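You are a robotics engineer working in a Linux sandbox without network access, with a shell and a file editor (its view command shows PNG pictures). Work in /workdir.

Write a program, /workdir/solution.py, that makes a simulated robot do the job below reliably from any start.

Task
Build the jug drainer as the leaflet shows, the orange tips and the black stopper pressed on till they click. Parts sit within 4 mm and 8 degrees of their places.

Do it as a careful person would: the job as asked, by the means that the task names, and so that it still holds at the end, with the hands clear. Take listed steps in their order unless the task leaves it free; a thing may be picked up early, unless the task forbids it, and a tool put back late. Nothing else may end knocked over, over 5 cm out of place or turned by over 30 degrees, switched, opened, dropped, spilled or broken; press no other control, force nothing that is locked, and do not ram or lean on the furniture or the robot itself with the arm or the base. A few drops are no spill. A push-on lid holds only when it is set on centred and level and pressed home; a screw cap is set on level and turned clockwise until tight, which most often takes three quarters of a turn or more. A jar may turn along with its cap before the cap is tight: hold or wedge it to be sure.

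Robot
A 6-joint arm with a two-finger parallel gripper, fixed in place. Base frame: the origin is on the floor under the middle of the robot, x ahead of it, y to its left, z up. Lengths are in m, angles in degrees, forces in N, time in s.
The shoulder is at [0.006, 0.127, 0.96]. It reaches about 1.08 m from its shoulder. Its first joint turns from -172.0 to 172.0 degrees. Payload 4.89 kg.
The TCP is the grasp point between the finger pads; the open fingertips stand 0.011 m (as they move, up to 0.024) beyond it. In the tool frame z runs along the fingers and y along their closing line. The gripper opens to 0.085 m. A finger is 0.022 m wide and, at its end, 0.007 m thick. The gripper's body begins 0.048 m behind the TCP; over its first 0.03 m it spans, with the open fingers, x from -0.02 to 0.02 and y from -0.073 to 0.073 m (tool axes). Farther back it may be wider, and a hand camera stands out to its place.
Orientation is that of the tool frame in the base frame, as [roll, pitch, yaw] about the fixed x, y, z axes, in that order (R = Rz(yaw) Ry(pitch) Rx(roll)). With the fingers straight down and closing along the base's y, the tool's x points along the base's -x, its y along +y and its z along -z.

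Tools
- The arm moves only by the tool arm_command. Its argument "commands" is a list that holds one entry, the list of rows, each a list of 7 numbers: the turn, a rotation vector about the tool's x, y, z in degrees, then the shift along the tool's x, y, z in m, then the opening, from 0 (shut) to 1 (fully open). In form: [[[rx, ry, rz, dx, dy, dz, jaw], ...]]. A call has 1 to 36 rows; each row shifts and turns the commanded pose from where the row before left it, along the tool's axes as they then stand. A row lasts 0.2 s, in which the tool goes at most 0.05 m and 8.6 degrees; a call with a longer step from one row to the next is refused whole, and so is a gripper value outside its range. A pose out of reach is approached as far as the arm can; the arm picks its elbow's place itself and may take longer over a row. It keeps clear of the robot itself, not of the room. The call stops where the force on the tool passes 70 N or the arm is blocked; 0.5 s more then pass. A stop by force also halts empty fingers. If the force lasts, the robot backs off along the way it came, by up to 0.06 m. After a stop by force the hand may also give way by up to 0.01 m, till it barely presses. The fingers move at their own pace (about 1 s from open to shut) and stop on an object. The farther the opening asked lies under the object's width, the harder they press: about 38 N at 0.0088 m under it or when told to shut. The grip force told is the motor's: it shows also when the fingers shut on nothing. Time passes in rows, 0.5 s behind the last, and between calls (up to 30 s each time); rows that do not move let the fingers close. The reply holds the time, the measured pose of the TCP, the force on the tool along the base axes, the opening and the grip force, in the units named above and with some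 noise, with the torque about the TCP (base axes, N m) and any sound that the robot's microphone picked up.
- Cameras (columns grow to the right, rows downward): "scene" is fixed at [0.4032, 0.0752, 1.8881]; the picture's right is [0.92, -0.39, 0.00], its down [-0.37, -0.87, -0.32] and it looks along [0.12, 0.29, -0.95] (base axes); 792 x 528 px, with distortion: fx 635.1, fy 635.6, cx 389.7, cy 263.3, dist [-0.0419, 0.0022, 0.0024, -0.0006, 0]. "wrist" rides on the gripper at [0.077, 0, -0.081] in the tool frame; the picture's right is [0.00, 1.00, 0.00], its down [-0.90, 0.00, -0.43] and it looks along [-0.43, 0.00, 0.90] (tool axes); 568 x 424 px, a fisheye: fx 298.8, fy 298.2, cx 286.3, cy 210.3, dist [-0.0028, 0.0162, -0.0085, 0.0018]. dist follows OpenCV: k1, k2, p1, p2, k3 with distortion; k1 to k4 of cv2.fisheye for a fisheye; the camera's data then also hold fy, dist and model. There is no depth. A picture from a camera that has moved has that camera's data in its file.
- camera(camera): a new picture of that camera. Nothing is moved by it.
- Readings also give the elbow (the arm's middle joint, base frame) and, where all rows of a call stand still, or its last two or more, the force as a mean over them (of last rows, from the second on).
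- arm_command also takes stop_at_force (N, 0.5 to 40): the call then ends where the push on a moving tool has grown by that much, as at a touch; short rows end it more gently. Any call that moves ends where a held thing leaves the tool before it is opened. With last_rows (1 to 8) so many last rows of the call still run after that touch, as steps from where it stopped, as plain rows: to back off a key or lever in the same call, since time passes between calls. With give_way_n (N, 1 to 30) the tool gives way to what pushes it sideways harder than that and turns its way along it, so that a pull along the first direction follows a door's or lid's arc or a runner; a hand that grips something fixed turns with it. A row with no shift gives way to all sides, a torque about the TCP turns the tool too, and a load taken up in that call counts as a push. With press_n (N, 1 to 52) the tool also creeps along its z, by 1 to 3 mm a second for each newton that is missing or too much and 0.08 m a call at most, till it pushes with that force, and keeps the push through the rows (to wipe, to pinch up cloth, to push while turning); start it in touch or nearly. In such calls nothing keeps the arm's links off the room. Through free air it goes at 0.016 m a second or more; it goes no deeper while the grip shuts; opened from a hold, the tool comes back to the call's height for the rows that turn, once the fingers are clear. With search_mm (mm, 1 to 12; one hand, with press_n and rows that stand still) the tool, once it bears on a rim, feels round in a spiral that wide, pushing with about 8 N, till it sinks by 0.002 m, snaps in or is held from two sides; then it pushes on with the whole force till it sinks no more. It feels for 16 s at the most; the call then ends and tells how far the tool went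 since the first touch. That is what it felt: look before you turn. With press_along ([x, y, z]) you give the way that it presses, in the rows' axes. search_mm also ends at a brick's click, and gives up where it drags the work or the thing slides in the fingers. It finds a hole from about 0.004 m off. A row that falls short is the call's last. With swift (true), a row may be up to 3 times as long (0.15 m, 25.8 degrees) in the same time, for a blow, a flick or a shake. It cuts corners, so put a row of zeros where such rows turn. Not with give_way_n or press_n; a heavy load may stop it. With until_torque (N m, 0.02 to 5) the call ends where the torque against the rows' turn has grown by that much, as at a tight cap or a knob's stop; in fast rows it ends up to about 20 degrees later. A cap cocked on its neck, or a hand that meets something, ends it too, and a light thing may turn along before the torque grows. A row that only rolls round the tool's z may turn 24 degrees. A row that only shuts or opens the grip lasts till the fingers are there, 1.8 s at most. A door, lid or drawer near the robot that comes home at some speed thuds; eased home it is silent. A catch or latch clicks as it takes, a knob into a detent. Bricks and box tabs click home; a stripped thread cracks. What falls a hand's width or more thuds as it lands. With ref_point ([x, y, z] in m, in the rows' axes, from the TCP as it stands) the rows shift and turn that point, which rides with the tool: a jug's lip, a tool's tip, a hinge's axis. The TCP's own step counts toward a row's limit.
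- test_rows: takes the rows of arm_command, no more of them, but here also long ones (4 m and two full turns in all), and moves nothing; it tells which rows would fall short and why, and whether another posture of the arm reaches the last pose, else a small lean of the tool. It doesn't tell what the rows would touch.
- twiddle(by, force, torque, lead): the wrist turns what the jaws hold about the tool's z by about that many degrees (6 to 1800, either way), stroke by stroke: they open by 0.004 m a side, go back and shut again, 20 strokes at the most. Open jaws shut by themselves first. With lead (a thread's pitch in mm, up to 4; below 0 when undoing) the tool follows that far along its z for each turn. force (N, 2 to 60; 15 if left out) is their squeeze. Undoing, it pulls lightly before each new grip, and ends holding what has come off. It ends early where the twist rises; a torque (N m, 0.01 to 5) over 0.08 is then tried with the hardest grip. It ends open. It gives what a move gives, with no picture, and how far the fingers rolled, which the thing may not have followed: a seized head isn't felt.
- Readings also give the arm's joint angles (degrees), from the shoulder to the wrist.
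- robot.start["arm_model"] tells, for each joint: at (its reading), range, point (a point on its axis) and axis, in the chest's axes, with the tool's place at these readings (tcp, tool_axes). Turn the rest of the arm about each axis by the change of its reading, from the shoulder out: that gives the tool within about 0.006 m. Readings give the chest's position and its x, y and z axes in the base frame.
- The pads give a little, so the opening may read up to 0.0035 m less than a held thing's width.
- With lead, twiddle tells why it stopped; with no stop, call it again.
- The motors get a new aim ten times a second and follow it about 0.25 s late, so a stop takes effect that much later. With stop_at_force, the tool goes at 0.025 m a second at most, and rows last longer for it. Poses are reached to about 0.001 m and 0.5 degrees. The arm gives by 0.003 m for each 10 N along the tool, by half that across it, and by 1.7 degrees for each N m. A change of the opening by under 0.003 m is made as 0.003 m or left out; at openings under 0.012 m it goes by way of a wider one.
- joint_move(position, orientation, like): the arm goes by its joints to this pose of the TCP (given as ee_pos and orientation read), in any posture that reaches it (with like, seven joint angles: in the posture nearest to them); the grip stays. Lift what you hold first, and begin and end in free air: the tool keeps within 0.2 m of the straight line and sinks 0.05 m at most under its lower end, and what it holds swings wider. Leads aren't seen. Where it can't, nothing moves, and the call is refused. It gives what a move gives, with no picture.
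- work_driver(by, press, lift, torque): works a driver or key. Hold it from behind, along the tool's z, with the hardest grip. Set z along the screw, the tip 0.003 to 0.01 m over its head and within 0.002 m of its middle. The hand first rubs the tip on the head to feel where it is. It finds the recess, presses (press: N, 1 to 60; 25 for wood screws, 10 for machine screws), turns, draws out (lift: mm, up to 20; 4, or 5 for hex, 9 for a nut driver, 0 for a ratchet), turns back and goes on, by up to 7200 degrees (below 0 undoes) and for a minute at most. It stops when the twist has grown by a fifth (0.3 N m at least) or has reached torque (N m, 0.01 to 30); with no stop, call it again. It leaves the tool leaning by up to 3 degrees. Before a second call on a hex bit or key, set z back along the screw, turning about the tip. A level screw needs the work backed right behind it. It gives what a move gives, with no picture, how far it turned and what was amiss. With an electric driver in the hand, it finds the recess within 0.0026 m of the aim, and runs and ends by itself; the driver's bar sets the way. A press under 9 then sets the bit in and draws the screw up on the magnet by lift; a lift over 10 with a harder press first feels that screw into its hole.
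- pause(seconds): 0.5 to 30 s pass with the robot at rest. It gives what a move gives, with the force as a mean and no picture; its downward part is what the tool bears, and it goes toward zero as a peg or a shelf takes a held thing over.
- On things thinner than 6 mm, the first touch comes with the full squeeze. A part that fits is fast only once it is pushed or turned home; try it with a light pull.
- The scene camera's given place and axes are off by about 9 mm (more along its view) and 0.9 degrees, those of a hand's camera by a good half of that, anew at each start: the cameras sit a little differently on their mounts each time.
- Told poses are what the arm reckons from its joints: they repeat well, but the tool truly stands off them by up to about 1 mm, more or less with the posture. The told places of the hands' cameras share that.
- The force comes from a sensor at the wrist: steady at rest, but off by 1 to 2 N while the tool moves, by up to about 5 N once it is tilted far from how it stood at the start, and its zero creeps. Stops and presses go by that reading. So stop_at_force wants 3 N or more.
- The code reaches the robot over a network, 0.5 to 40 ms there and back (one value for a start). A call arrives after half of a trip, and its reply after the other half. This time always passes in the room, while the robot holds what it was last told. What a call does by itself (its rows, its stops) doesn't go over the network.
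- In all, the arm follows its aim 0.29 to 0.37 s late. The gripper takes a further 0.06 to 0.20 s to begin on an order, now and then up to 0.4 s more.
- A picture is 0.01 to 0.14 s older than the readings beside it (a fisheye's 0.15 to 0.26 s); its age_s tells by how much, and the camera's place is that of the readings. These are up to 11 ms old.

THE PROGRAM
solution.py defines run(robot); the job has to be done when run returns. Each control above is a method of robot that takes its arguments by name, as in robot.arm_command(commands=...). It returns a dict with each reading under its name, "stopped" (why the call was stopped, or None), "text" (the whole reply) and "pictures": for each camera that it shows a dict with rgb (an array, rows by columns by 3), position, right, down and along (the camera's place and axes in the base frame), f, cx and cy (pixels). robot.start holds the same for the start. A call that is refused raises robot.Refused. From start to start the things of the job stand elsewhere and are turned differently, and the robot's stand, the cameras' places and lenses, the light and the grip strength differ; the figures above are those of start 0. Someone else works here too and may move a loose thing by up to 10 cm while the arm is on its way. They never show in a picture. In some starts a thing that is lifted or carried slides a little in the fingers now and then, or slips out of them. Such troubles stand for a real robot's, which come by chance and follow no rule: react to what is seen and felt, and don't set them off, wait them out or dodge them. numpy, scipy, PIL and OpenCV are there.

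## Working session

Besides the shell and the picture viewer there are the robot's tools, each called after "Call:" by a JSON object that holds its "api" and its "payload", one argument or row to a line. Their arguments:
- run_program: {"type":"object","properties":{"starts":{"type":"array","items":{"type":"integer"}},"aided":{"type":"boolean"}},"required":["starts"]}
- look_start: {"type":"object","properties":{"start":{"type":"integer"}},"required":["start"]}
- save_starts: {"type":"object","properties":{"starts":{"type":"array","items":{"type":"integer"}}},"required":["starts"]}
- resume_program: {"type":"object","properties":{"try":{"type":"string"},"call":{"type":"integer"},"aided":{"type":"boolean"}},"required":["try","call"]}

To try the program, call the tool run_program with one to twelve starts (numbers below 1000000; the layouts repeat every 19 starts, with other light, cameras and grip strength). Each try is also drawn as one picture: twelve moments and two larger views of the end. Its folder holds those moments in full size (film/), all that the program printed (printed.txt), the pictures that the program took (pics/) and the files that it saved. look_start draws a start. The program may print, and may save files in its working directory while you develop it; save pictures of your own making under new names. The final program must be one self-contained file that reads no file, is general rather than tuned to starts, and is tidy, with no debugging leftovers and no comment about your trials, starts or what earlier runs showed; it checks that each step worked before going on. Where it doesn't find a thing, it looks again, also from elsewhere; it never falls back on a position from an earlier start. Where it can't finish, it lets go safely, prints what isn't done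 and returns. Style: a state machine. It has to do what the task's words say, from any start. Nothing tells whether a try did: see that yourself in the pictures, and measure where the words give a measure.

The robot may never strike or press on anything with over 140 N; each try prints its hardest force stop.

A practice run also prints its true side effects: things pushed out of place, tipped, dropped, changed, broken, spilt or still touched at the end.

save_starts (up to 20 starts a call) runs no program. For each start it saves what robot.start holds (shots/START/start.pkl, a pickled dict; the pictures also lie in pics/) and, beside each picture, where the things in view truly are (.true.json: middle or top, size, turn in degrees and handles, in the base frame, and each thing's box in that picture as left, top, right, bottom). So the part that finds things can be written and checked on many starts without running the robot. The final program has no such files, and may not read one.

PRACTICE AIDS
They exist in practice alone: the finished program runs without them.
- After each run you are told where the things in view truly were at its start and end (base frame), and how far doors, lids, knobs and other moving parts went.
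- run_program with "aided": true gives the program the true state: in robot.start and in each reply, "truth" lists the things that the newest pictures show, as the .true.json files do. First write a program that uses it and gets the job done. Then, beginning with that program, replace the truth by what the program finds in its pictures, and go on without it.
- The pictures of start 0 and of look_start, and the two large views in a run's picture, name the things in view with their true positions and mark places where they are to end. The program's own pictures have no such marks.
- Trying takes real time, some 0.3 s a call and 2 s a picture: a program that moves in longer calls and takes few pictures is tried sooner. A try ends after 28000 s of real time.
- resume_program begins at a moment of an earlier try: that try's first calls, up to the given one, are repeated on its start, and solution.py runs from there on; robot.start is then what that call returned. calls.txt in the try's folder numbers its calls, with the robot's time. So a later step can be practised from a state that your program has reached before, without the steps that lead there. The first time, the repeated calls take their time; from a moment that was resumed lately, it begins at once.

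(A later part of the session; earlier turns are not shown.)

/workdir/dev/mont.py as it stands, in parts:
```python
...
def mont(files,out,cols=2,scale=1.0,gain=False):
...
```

View /workdir/view/a.png

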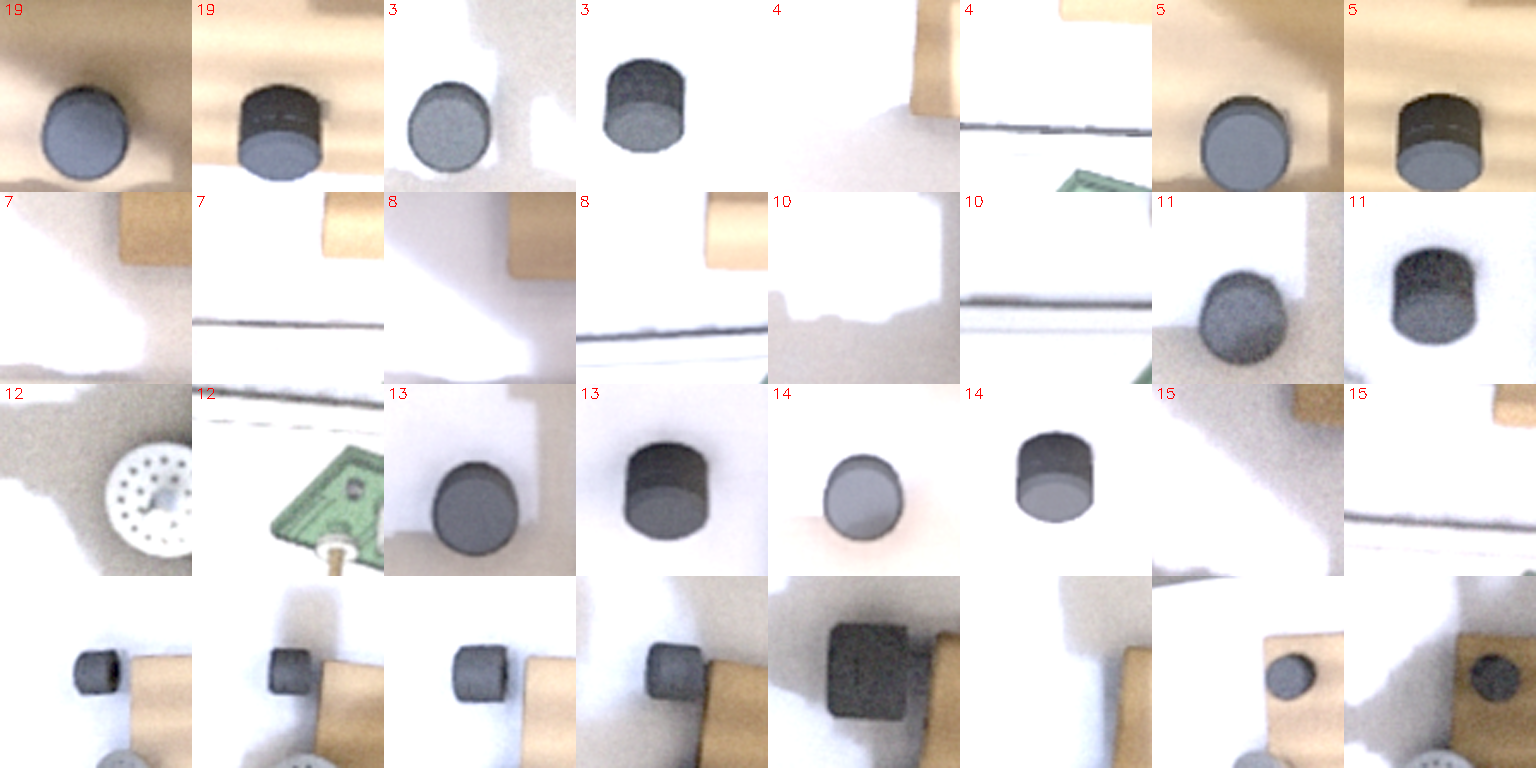

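```bash
cd /workdir; ls; ls dev runs view; cat dev/edge.py
```

```text
__pycache__
dev
pics
runs
shots
solution.py
start0
view
dev:
aided.py
basegeo.py
basegeo2.py
cal0.npy
e1.py
e2.py
e3.py
edge.py
geo.py
lib.py
mont.py
slides.py
t.py

runs:
002_start1
003_start0
004_start0
005_start0
006_start0
007_start6
008_start1
008_start18
008_start2
008_start9
009_start10
009_start11
009_start12
009_start13
009_start14
009_start15
009_start19
009_start3
009_start4
009_start5
009_start7
009_start8

view:
a.png
b.png
m1.png
m2.png
import numpy as np, cv2, pickle
from scipy.spatial.transform import Rotation as Rot
np.set_printoptions(precision=2,suppress=True,linewidth=200)
Z=np.array([0,0,1.])
class View:
    def __init__(s,l):
        c=l['cam'];s.c=c;s.p0=np.array(c['position']);A=np.array([c['right'],c['down'],c['along']]);u,_,v=np.linalg.svd(A);s.A0=u@v
        s.rgb=c['rgb'];s.img=cv2.GaussianBlur(c['rgb'].astype(np.float32),(0,0),.6);s.tp=l['p'];s.tR=l['R'];s.gap=l['gap']
        s.setcal(np.zeros(6));s.mask=s.fingers()
    def setcal(s,k):
        s.p=s.p0+s.A0.T@k[:3]*1e-3;s.A=Rot.from_rotvec(k[3:6],degrees=True).as_matrix()@s.A0
    def project(s,P):
        c=s.c;d=c['dist'];q=(P-s.p)@s.A.T
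        r=np.hypot(q[:,0],q[:,1])+1e-12; t=np.arctan2(r,q[:,2]);t2=t*t; td=t*(1+t2*(d[0]+t2*(d[1]+t2*(d[2]+t2*d[3]))))
        return np.c_[c['cx']+c['f']*td*q[:,0]/r,c['cy']+c['fy']*td*q[:,1]/r]
    def fingers(s):
        m=np.ones(s.rgb.shape[:2],np.uint8);g=s.gap/2
        for sg in (1,-1):
            P=np.array([[x,sg*y,z] for x in(-.016,.016) for y,z in[(g-.004,.018),(g+.013,.018),(g-.004,-.04),(g+.03,-.03)]])
            cv2.fillConvexPoly(m,cv2.convexHull(s.project(s.tp+P@s.tR.T).astype(np.int32)),0)
        m[330:]=0;m[:8]=0;m[:,:8]=0;m[:,-8:]=0
        return m
LUM=np.array([.3,.5,.2]);GREEN=np.array([-1.,1,0])
def circle(c,r,w,n=24,R=np.eye(3)):
    a=(np.arange(n)+.5)*2*np.pi/n;N=np.c_[np.cos(a),np.sin(a),0*a]@R.T;T=np.c_[-np.sin(a),np.cos(a),0*a]@R.T
    return np.c_[c+r*N,T,N,np.tile(w,(n,1))]
def line(a,b,N,w,n):
    t=(np.arange(n)+.5)/n;a=np.array(a,float);b=np.array(b,float)
    return np.c_[a+t[:,None]*(b-a),np.tile(np.r_[(b-a)/np.linalg.norm(b-a),N,w],(n,1))]
def rect(c,hx,hy,w,n,cut=.003):
    x,y,z=c
    return np.vstack([line([x-hx+cut,y+s*hy,z],[x+hx-cut,y+s*hy,z],[0,s,0],w,n) for s in(1,-1)]+[line([x+s*hx,y-hy+cut,z],[x+s*hx,y+hy-cut,z],[s,0,0],w,n) for s in(1,-1)])
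def place(E,p,R):
    return np.c_[E[:,:3]@R.T+p,E[:,3:6]@R.T,E[:,6:9]@R.T,E[:,9:]]
def measure(v,E,reach):
    px=v.project(E[:,:3]);t=v.project(E[:,:3]+1e-4*E[:,3:6])-px;t/=np.linalg.norm(t,axis=1)[:,None]+1e-12
    n=np.c_[-t[:,1],t[:,0]];n*=np.sign(((v.project(E[:,:3]+1e-4*E[:,6:9])-px)*n).sum(1))[:,None]
    s=np.arange(-reach-1.5,reach+1.6,.5);prof=0
    for o in(-1,0,1):
        q=(px[:,None]+s[None,:,None]*n[:,None]+o*t[:,None]).astype(np.float32)
        prof=prof+cv2.remap(v.img,q[...,0],q[...,1],cv2.INTER_LINEAR)/3
    f=(prof*E[:,None,9:12]).sum(2);g=(f[:,2:]-f[:,:-2])/(prof.mean((1,2))[:,None]+10);s=s[1:-1]
    pk=(g[:,1:-1]>=g[:,2:])&(g[:,1:-1]>g[:,:-2])
    sc=np.where(pk,g[:,1:-1]*np.exp(-.5*(s[1:-1]/reach)**2),0);k=sc.argmax(1)+1;i=np.arange(len(E))
    a,b,c=g[i,k-1],g[i,k],g[i,k+1];d=s[k]+.5*np.clip(.5*(a-c)/np.minimum(a-2*b+c,-1e-9),-1,1)
    h,w=v.mask.shape;ix=np.clip(px.round().astype(int),0,[w-1,h-1])
    ok=(v.mask[ix[:,1],ix[:,0]]>0)&(sc.max(1)>.015)
    return px+d[:,None]*n,n,ok*np.minimum(b/.06,1)
def fit(views,model,x0,sig,reaches,verbose=False):
    x=np.array(x0,float);x0=x.copy();sig=np.array(sig,float);free=np.where(sig>0)[0]
    for reach in reaches:
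        obs=[measure(v,model(x,v),reach) for v in views];w0=np.concatenate([o[2] for o in obs])
        def res(x): return np.concatenate([((lambda E:v.project(E[:,:3]))(model(x,v))-o[0]).__mul__(o[1]).sum(1) for v,o in zip(views,obs)])
        r=res(x);J=np.array([(res(x+.01*np.eye(len(x))[j])-r)/.01 for j in free]).T;dx=np.zeros(len(free))
        for it in range(8):
            e=r+J@dx;w=w0/(1+(e/max(.4,reach/5))**2)
            dx=-np.linalg.solve(J.T@(J*w[:,None])+np.diag(1/sig[free]**2),J.T@(w*r)+(x-x0)[free]/sig[free]**2)
        x[free]+=dx
        if verbose: print(reach,np.median(abs(e[w0>0])).round(3),(w0>0).sum())
    return x
def draw(v,E,scale=2,box=None):
    im=np.clip(v.rgb[:,:,::-1]*(230/np.percentile(v.rgb,99)),0,255).astype(np.uint8);px=v.project(E[:,:3])
    if box is not None:
        if np.isscalar(box):
            m=np.median(px,0).astype(int);m=np.clip(m,box,[568-box,424-box]);box=(m[0]-box,m[1]-box,m[0]+box,m[1]+box)
        im=im[box[1]:box[3],box[0]:box[2]];px=px-box[:2]
    im=cv2.resize(im,None,fx=scale,fy=scale,interpolation=cv2.INTER_CUBIC)
    for p in (px+.5)*scale-.5:
        if abs(p).max()<5000: cv2.circle(im,(int(p[0]*16),int(p[1]*16)),12,(255,0,255),-1,cv2.LINE_AA,4)
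    return im
```

```bash
cd /workdir; cat dev/aided.py; cat dev/geo.py; cat dev/mont.py
```

```text
import time
def unit(v): return v/np.linalg.norm(v)
def rz(a): return Rot.from_euler('z',a,degrees=True).as_matrix()
def down(head,lean=0,side=0):
    return (Rot.from_euler('xyz',[180,0,180+head],degrees=True)*Rot.from_euler('yx',[-lean,side],degrees=True)).as_matrix()
def tiplen(g): return .0243-(.05715-np.sqrt(.05715**2-(g/2-.0058)**2))
LOG=[];OUT=[];ALL=[]
def say(*a): OUT.append(' '.join(str(x) for x in a))
class Arm:
    def __init__(s,robot):
        s.r=robot;s.truth={};s.take(robot.start);s.ap,s.aR=s.p,s.R;s.jaw=1.
    def take(s,o):
        s.o=o;s.p=np.array(o['ee_pos']);s.R=Rot.from_euler('xyz',o['orientation'],degrees=True).as_matrix();s.gap=o['finger_gap']
        known=('stopped','text','clock','ee_pos','orientation','ft_force','moment','finger_gap','grip_force','joint angles','elbow','joints allow','chest','pictures','truth','arm_model','mean force')
        x={k:v for k,v in o.items() if not k.startswith(known)}
        y=[l for l in o['text'].split('\n') if not l.startswith(known) and l.split(':')[0] not in x]
        if x or y: say('   EXTRA',o['clock'],x,y)
    def go(s,*way,step=.04,**k):
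        p,R=s.ap,s.aR;rows=[]
        for w in way:
            q,Q=w if isinstance(w,tuple) else (w,R)
            rv=Rot.from_matrix(R.T@Q).as_rotvec(degrees=True)
            n=int(max(1,np.ceil(np.linalg.norm(q-p)/step),np.ceil(np.linalg.norm(rv)/7.5)));d=(q-p)/n
            for i in range(n):
                rows.append([float(x) for x in(*(rv/n),*(R.T@d),s.jaw)]);R=R@Rot.from_rotvec(rv/n,degrees=True).as_matrix()
            p=q
        if step>.01: rows+=[[0,0,0,0,0,0,s.jaw]]*2
        for i in range(0,len(rows),36):
            s.take(s.r.arm_command(commands=[rows[i:i+36]],**k))
            if s.o['stopped']:
                if 'as much as' not in s.o['stopped']: say('   STOP',s.o['stopped'],s.o['clock'],s.p)
                s.ap=s.p;s.aR=s.R if Rot.from_matrix(s.aR.T@s.R).magnitude()>.012 else s.aR
                return s.o['stopped']
        s.ap,s.aR=p,R
        if np.linalg.norm(s.p-p)>.0015: say('   off',(s.p-p)*1e3,s.o['ft_force']);s.ap=s.p
        else: s.ap=p+.25*(s.p-p)
    def grip(s,gap):
        s.jaw=gap/.085;s.take(s.r.arm_command(commands=[[[0,0,0,0,0,0,s.jaw]]*2]))
    def press(s,n,rows=8,**k):
        s.take(s.r.arm_command(commands=[[[0,0,0,0,0,0,s.jaw]]*rows],press_n=n,press_along=[float(x) for x in s.aR.T@-Z],**k));s.ap=s.p
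        say('   press',n,s.p,s.o['ft_force'],s.o['stopped'],[l for l in s.o['text'].split('\n') if l.split(':')[0] not in s.o])
    def pic(s,tag):
        o=s.r.camera(camera='wrist');c=o['pictures']['wrist'];s.truth=o.get('truth')
        for t in s.truth: ALL.append(t)
        LOG.append(dict(tag=tag,p=s.p,R=s.R,gap=s.gap,cam=c,truth=s.truth,clock=s.o['clock']));return View(LOG[-1])
    def aim(s,target,dist,head,lean=0,side=0):
        R=down(head,lean,side);c=np.array(target)-dist*(R@np.array([-.43,0,.903]))
        return c-R@np.array([.077,0,-.081]),R
def base_edges():
    E=[]
    for k in(-1,0,1):
        E+=[circle([k*.118,.045,.044],.0081,LUM),circle([k*.118,.045,.044],.0138,-LUM)]
        for j in(-1,1):
            c=[-.118+k*.037,-.054+j*.026,.0356];E+=[circle(c,.0032,LUM,12),circle(c,.0073,-LUM,12)]
    E+=[circle([-.012,-.054,.0207],.0198,GREEN,36),circle([-.012,-.054,.0277],.0287,-LUM,36),circle([-.012,-.054,.0277],.0245,LUM,36)]
    E+=[rect([.076,-.054,.0342],.0307,.0307,-LUM,8,.005),rect([.076,-.054,.0342],.0264,.0264,LUM,8),circle([.148,-.054,.030],.0041,-LUM,16)]
    return np.vstack(E)
def run(robot):
    try: job(robot)
    finally:
        pickle.dump(LOG,open('log.pkl','wb'));open('o.txt','w').write('\n'.join(OUT))
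def job(robot):
    a=Arm(robot);TR=robot.start['truth'];TR=TR['things'] if isinstance(TR,dict) else TR
    def things(n,src=None):
        src=TR if src is None else src
        src=src['things'] if isinstance(src,dict) else src
        return sorted([t for t in src if t['name']==n],key=lambda t:t['centre'][0]-t['centre'][1])
    b=things('jug drainer base')[0];B=np.array([*b['centre'][:2],.71]);yaw=b['yaw'];H=yaw+90
    a.go(np.r_[a.p[:2],1.1]);a.pic('top');vs=[]
    for h,l,s in[(0,-25,0),(80,-5,15),(0,15,0),(-80,-5,-15)]:
        a.go(a.aim(B+.02*Z-.02*rz(H)[:,0],.26,H+h,l,s));vs.append(a.pic('cal'))
    E=base_edges()
    def model(x,v): v.setcal(x[:6]);return place(E,B+x[6:9]*1e-3,rz(yaw+x[9]))
    x=fit(vs,model,np.zeros(10),[5]*3+[1]*3+[1,1,1,.5],[10,7,5,4,3,2,2]);say('cal',x);cal=x[:6];B=B+x[6:9]*1e-3;yaw+=x[9];H=yaw+90
    LOG[0]['cal']=x;LOG[0]['base']=(B,yaw)
    def onbase(x,y,z): return B+rz(yaw)@np.array([x,y,z])*1e-3
    def travel(p,R,z):
        a.go(np.r_[a.ap[:2],max(z,a.ap[2])],(np.r_[p[:2],max(z,p[2])],R),p)
    def lost(name):
        a.pic(name+' lost');a.grip(.085);a.go(np.r_[a.ap[:2],.97]);a.pic(name+' lost');say('   LOST',[(u['centre'],u['tilt']) for u in a.truth if u['name']==t['name']])
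    def move(name,G,R,width,opening,lift,P,Q,hover,z,press=0,z2=None):
        say(name,a.o['clock'])
        a.jaw=opening/.085;travel(G+.06*Z,R,z);a.pic(name+' pre')
        c=[np.array(u['centre']) for u in a.truth if u['name']==t['name']]
        if c:
            d=min((u-t['centre'] for u in c),key=np.linalg.norm)
            if np.linalg.norm(d)>.0025: say('   MOVED',d);G=G+d;travel(G+.06*Z,R,.88);a.pic(name+' pre')
        a.go(G+.015*Z,step=.02);r=a.go(G,step=.004,stop_at_force=6);a.grip(0)
        if r: say('   BLOCKED',a.p-G)
        g=a.gap
        if a.go(G+lift*Z,step=.015): lost(name);return
        say('   gap',g,a.gap,a.o['grip_force'])
        z=z2 or z
        m=np.r_[(a.ap[:2]*.8+.2*P[:2]),z]
        if a.go(m,(np.r_[P[:2],max(z,P[2]+hover+.01)],Q),P+(hover+.01)*Z): lost(name);return
        a.pic(name+' hover');a.go(P+hover*Z,step=.005)
        r=a.go(P-.004*Z,step=.002,stop_at_force=5);say('   down',(a.p-P)*1e3,r and 'touch',a.o['ft_force'])
        if a.p[2]-P[2]>.004 and not press:
            a.press(10,search_mm=4);say('   searched',(a.p-P)*1e3)
        if press: a.press(press,10);say('   pressed',(a.p-P)*1e3)
        a.grip(opening);a.go(a.ap+.06*Z,step=.02);a.pic(name+' after')
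    a.go((onbase(-300,-60,300),down(H)));a.pic('left');a.go((onbase(-400,-100,270),down(H,10)));a.pic('left')
    for k,t in enumerate(things('jug post')[::-1]):
        G=np.array(t['centre'])+.03*Z;h=t['yaw']+180
        move('post',G,down(h,25),.016,.04,.04,onbase(118*(1-k),45,20+105),down(H,25),.028,.93,z2=1.01 if k>2 else .9)
    for k,t in enumerate(things('splash collar')[::-1]):
        G=np.array(t['centre'])+(-.005+.0015+tiplen(.05))*Z;h=t['yaw']+180
        P=onbase(118*(1-k),45,170-42)
        move('collar',G,down(h),.052,.068,.03,P,down(H),.067,.93)
    for k,t in enumerate(things('post tip')[::-1]):
        G=np.array(t['centre'])+(-.011+.002+tiplen(.024))*Z;h=t['yaw']+180
        move('tip',G,down(h),.024,.045,.03,onbase(118*(1-k),45,160+26),down(H),.014,.93,press=30)
    a.go((onbase(330,-60,290),down(H)));a.pic('right');a.go((onbase(500,-60,290),down(H)));a.pic('right')
    for k,t in enumerate(things('lid hoop')):
        G=np.array([*t['centre'][:2],.804+.012]);h=t['yaw']-90
        move('hoop',G,down(h),.012,.028,.03,onbase(-155+37*k,-54,20+85+12),down(H),.02,.93,z2=.9)
    a.go(np.r_[a.ap[:2],.95]);a.go((onbase(420,-60,220),down(H)));v1=a.pic('right');a.go((onbase(540,-60,220),down(H)));v=a.pic('right')
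    gx,gy=np.meshgrid(np.arange(330,660,2),np.arange(-135,130,2));Q=np.array([onbase(x,y,14) for x,y in zip(gx.ravel(),gy.ravel())]);sc=0
    for w in(v1,v):
        w.setcal(cal);px=w.project(Q).astype(np.float32).reshape(*gx.shape,2);im=cv2.remap(w.img.max(2),px[...,0],px[...,1],1)
        sc=sc+np.log(cv2.blur(im,(27,27))+10)-np.log(cv2.blur(im,(7,7))+10)
    S=Q[np.argmax(sc)];say('stopperat',S);a.jaw=1
    for h,l in[(0,-15),(0,25),(60,25)]: a.go(a.aim(S,.2,H+h,l));a.pic('stopper look')
    a.go(np.r_[a.ap[:2],.93])
    for t in [u for u in ALL if u['name']=='drain stopper' and u['tilt']<5][-1:]:
        say(t);G=np.array(t['centre'])+(-.009+.004+tiplen(.022))*Z
        move('stopper',G,down(H),.022,.045,.03,onbase(148,-54,20+28),down(H),.014,.93,press=30,z2=.87)
    t=([u for u in ALL if u['name']=='drain disc']or things('drain disc'))[-1];G=np.array(t['centre'])+(-.003+tiplen(.01))*Z
    move('disc',G,down(H),.01,.035,.03,onbase(-12,-54,20+34),down(H),.014,.87)
    t=things('spoon holder')[0];G=np.array(t['centre'])+.035*Z;h=t['yaw']
    move('holder',G,down(h+90),.052,.072,.03,onbase(76,-54,20+70),down(H),.02,.93,z2=.87)
    t=things('holder divider')[0];G=np.array(t['centre'])+.05*Z;h=t['yaw']-90
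    move('divider',G,down(h),.004,.025,.03,onbase(76,-54,20+3+95),down(H),.072,.93,z2=.92)
    a.go(a.aim(B+.05*Z,.35,H,0));a.pic('end')
import numpy as np, cv2, json, pickle
from scipy.spatial.transform import Rotation as Rot
def camload(png):
    c=json.load(open(png[:-4]+'.json')); c['rgb']=cv2.imread(png)[:,:,::-1].copy()
    return c
def axes(c): return np.array([c['right'],c['down'],c['along']],float)
def project(c,P):
    P=np.atleast_2d(np.asarray(P,float)); q=(P-np.array(c['position']))@axes(c).T
    K=np.array([[c['f'],0,c['cx']],[0,c['fy'],c['cy']],[0,0,1]]);d=np.array(c['dist'],float)
    if c['model']=='fisheye':
        r=np.hypot(q[:,0],q[:,1])+1e-12; t=np.arctan2(r,q[:,2]); td=t*(1+d[0]*t**2+d[1]*t**4+d[2]*t**6+d[3]*t**8)
        return np.c_[c['cx']+c['f']*td*q[:,0]/r,c['cy']+c['fy']*td*q[:,1]/r]
    return cv2.projectPoints(q,np.zeros(3),np.zeros(3),K,d)[0][:,0]
def ray(c,px):
    px=np.atleast_2d(np.asarray(px,float))
    K=np.array([[c['f'],0,c['cx']],[0,c['fy'],c['cy']],[0,0,1]]);d=np.array(c['dist'],float)
    if c['model']=='fisheye': n=cv2.fisheye.undistortPoints(px[:,None],K,d)[:,0]
    else: n=cv2.undistortPoints(px[:,None],K,d)[:,0]
    v=np.c_[n,np.ones(len(n))]@axes(c)
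    return v/np.linalg.norm(v,axis=1)[:,None]
def onz(c,px,z):
    v=ray(c,px);p=np.array(c['position']);return p+v*((z-p[2])/v[:,2])[:,None]
def triang(cs,pxs):
    A=np.zeros((3,3));b=np.zeros(3)
    for c,px in zip(cs,pxs):
        v=ray(c,px)[0];M=np.eye(3)-np.outer(v,v);A+=M;b+=M@np.array(c['position'])
    return np.linalg.solve(A,b)
def ortho(c,o,yaw,w,h,res=.0005):
    a=np.radians(yaw);ex=np.array([np.cos(a),np.sin(a),0]);ey=np.array([-np.sin(a),np.cos(a),0])
    xs=np.arange(-w/2,w/2,res);ys=np.arange(h/2,-h/2,-res)
    P=np.array(o)+xs[None,:,None]*ex+ys[:,None,None]*ey
    px=project(c,P.reshape(-1,3)).reshape(len(ys),len(xs),2).astype(np.float32)
    return cv2.remap(c['rgb'],px[...,0],px[...,1],cv2.INTER_CUBIC)[:,:,::-1].copy()
import cv2,numpy as np,sys
def mont(files,out,cols=2,scale=1.0,gain=False):
    ims=[]
    for f in files:
        im=cv2.imread(f) if isinstance(f,str) else f
        if gain: im=np.clip(im*(230/np.percentile(im,99)),0,255).astype(np.uint8)
        if scale!=1: im=cv2.resize(im,None,fx=scale,fy=scale,interpolation=cv2.INTER_AREA if scale<1 else cv2.INTER_CUBIC)
        ims.append(im)
    h=max(i.shape[0] for i in ims);w=max(i.shape[1] for i in ims)
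    rows=(len(ims)+cols-1)//cols
    M=np.zeros((rows*h,cols*w,3),np.uint8)
    for k,i in enumerate(ims):
        M[k//cols*h:k//cols*h+i.shape[0],k%cols*w:k%cols*w+i.shape[1]]=i
    cv2.imwrite(out,M)
```

View /workdir/start0/pics/000_scene.png

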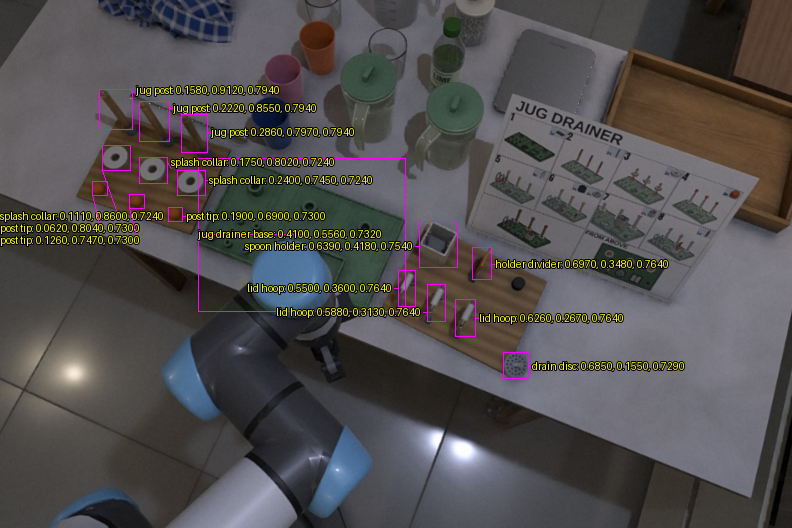

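View /workdir/start0/pics/000_wrist.png

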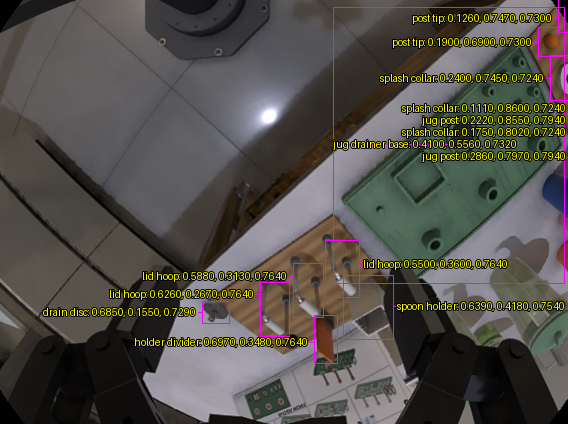

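```bash
cd /workdir; cat > dev/show.py <<'E'
import sys,pickle,glob,numpy as np,cv2
sys.path.insert(0,'/workdir/dev')
from mont import mont
def L(run): return pickle.load(open(glob.glob(f'/workdir/runs/*_start{run}/log.pkl')[-1] if isinstance(run,int) else f'/workdir/runs/{run}/log.pkl','rb'))
def ims(log,tag): return [l['cam']['rgb'][:,:,::-1] for l in log if l['tag']==tag]
E
python -c "
import sys;sys.path.insert(0,'dev')
from show import *
a=[]
for r in ['009_start4','009_start10']:
    l=L(r);print([x['tag'] for x in l]);a+=ims(l,'left')+ims(l,'right')
mont(a,'view/a.png',3,1,True)
"
```

```text
['top', 'cal', 'cal', 'cal', 'cal', 'left', 'left', 'post pre', 'post hover', 'post after', 'post pre', 'post hover', 'post after', 'post pre', 'post hover', 'post after', 'collar pre', 'collar hover', 'collar after', 'collar pre', 'collar hover', 'collar after', 'collar pre', 'collar hover', 'collar after', 'tip pre', 'tip hover', 'tip after', 'tip pre', 'tip hover', 'tip after', 'tip pre', 'tip hover', 'tip after', 'right', 'right', 'hoop pre', 'hoop hover', 'hoop after', 'hoop pre', 'hoop hover', 'hoop after', 'hoop pre', 'hoop hover', 'hoop after', 'right', 'right', 'stopper look', 'stopper look', 'stopper look', 'disc pre', 'disc hover', 'disc after', 'holder pre', 'holder hover', 'holder after', 'divider pre', 'divider hover', 'divider after', 'end']
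['top', 'cal', 'cal', 'cal', 'cal', 'left', 'left', 'post pre', 'post hover', 'post after', 'post pre', 'post hover', 'post after', 'post pre', 'post hover', 'post after', 'collar pre', 'collar hover', 'collar after', 'collar pre', 'collar hover', 'collar after', 'collar pre', 'collar hover', 'collar after', 'tip pre', 'tip hover', 'tip after', 'tip pre', 'tip hover', 'tip after', 'tip pre', 'tip hover', 'tip after', 'right', 'right', 'hoop pre', 'hoop lost', 'hoop lost', 'hoop pre', 'hoop hover', 'hoop after', 'hoop pre', 'hoop hover', 'hoop after', 'right', 'right', 'stopper look', 'stopper look', 'stopper look', 'disc pre', 'disc hover', 'disc after', 'holder pre', 'holder hover', 'holder after', 'divider pre', 'divider hover', 'divider after', 'end']
```

View /workdir/view/a.png

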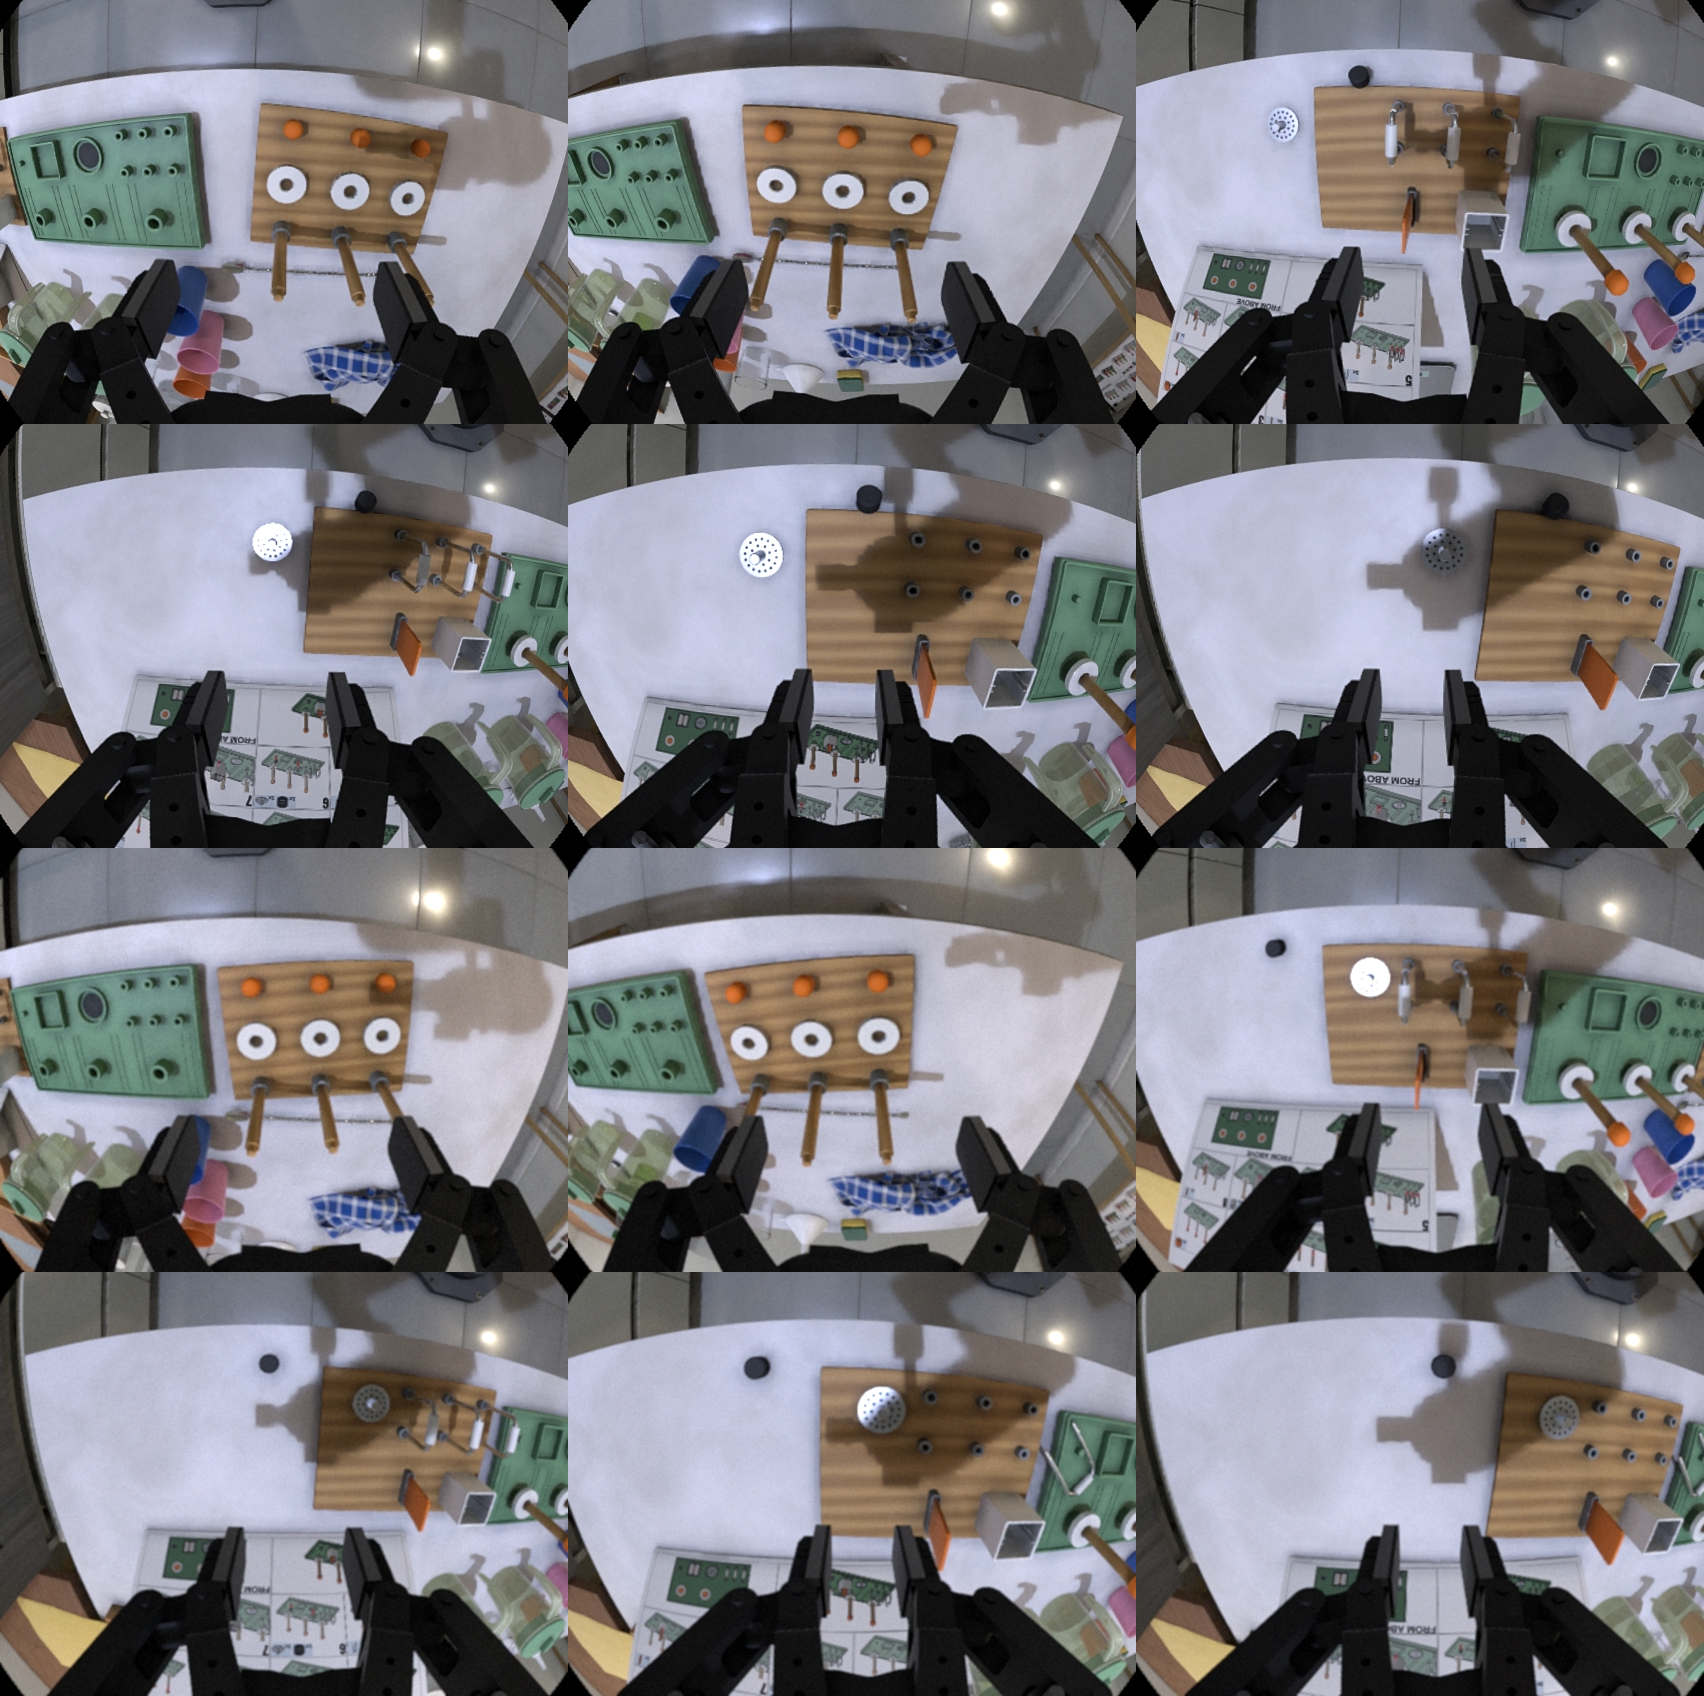

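```bash
cd /workdir; python -c "
import sys;sys.path.insert(0,'dev')
from show import *
a=[]
l=L('009_start4')
for t in ['post','collar','tip','hoop','disc','holder','divider']:
    a+=[ims(l,t+' pre')[-1][20:330,110:460],ims(l,t+' hover')[-1][20:330,110:460]]
a+=[ims(L('009_start14'),'stopper look')[1][20:330,110:460]]
mont(a,'view/a.png',5,1,True)
"
```

```text
(no output)
```

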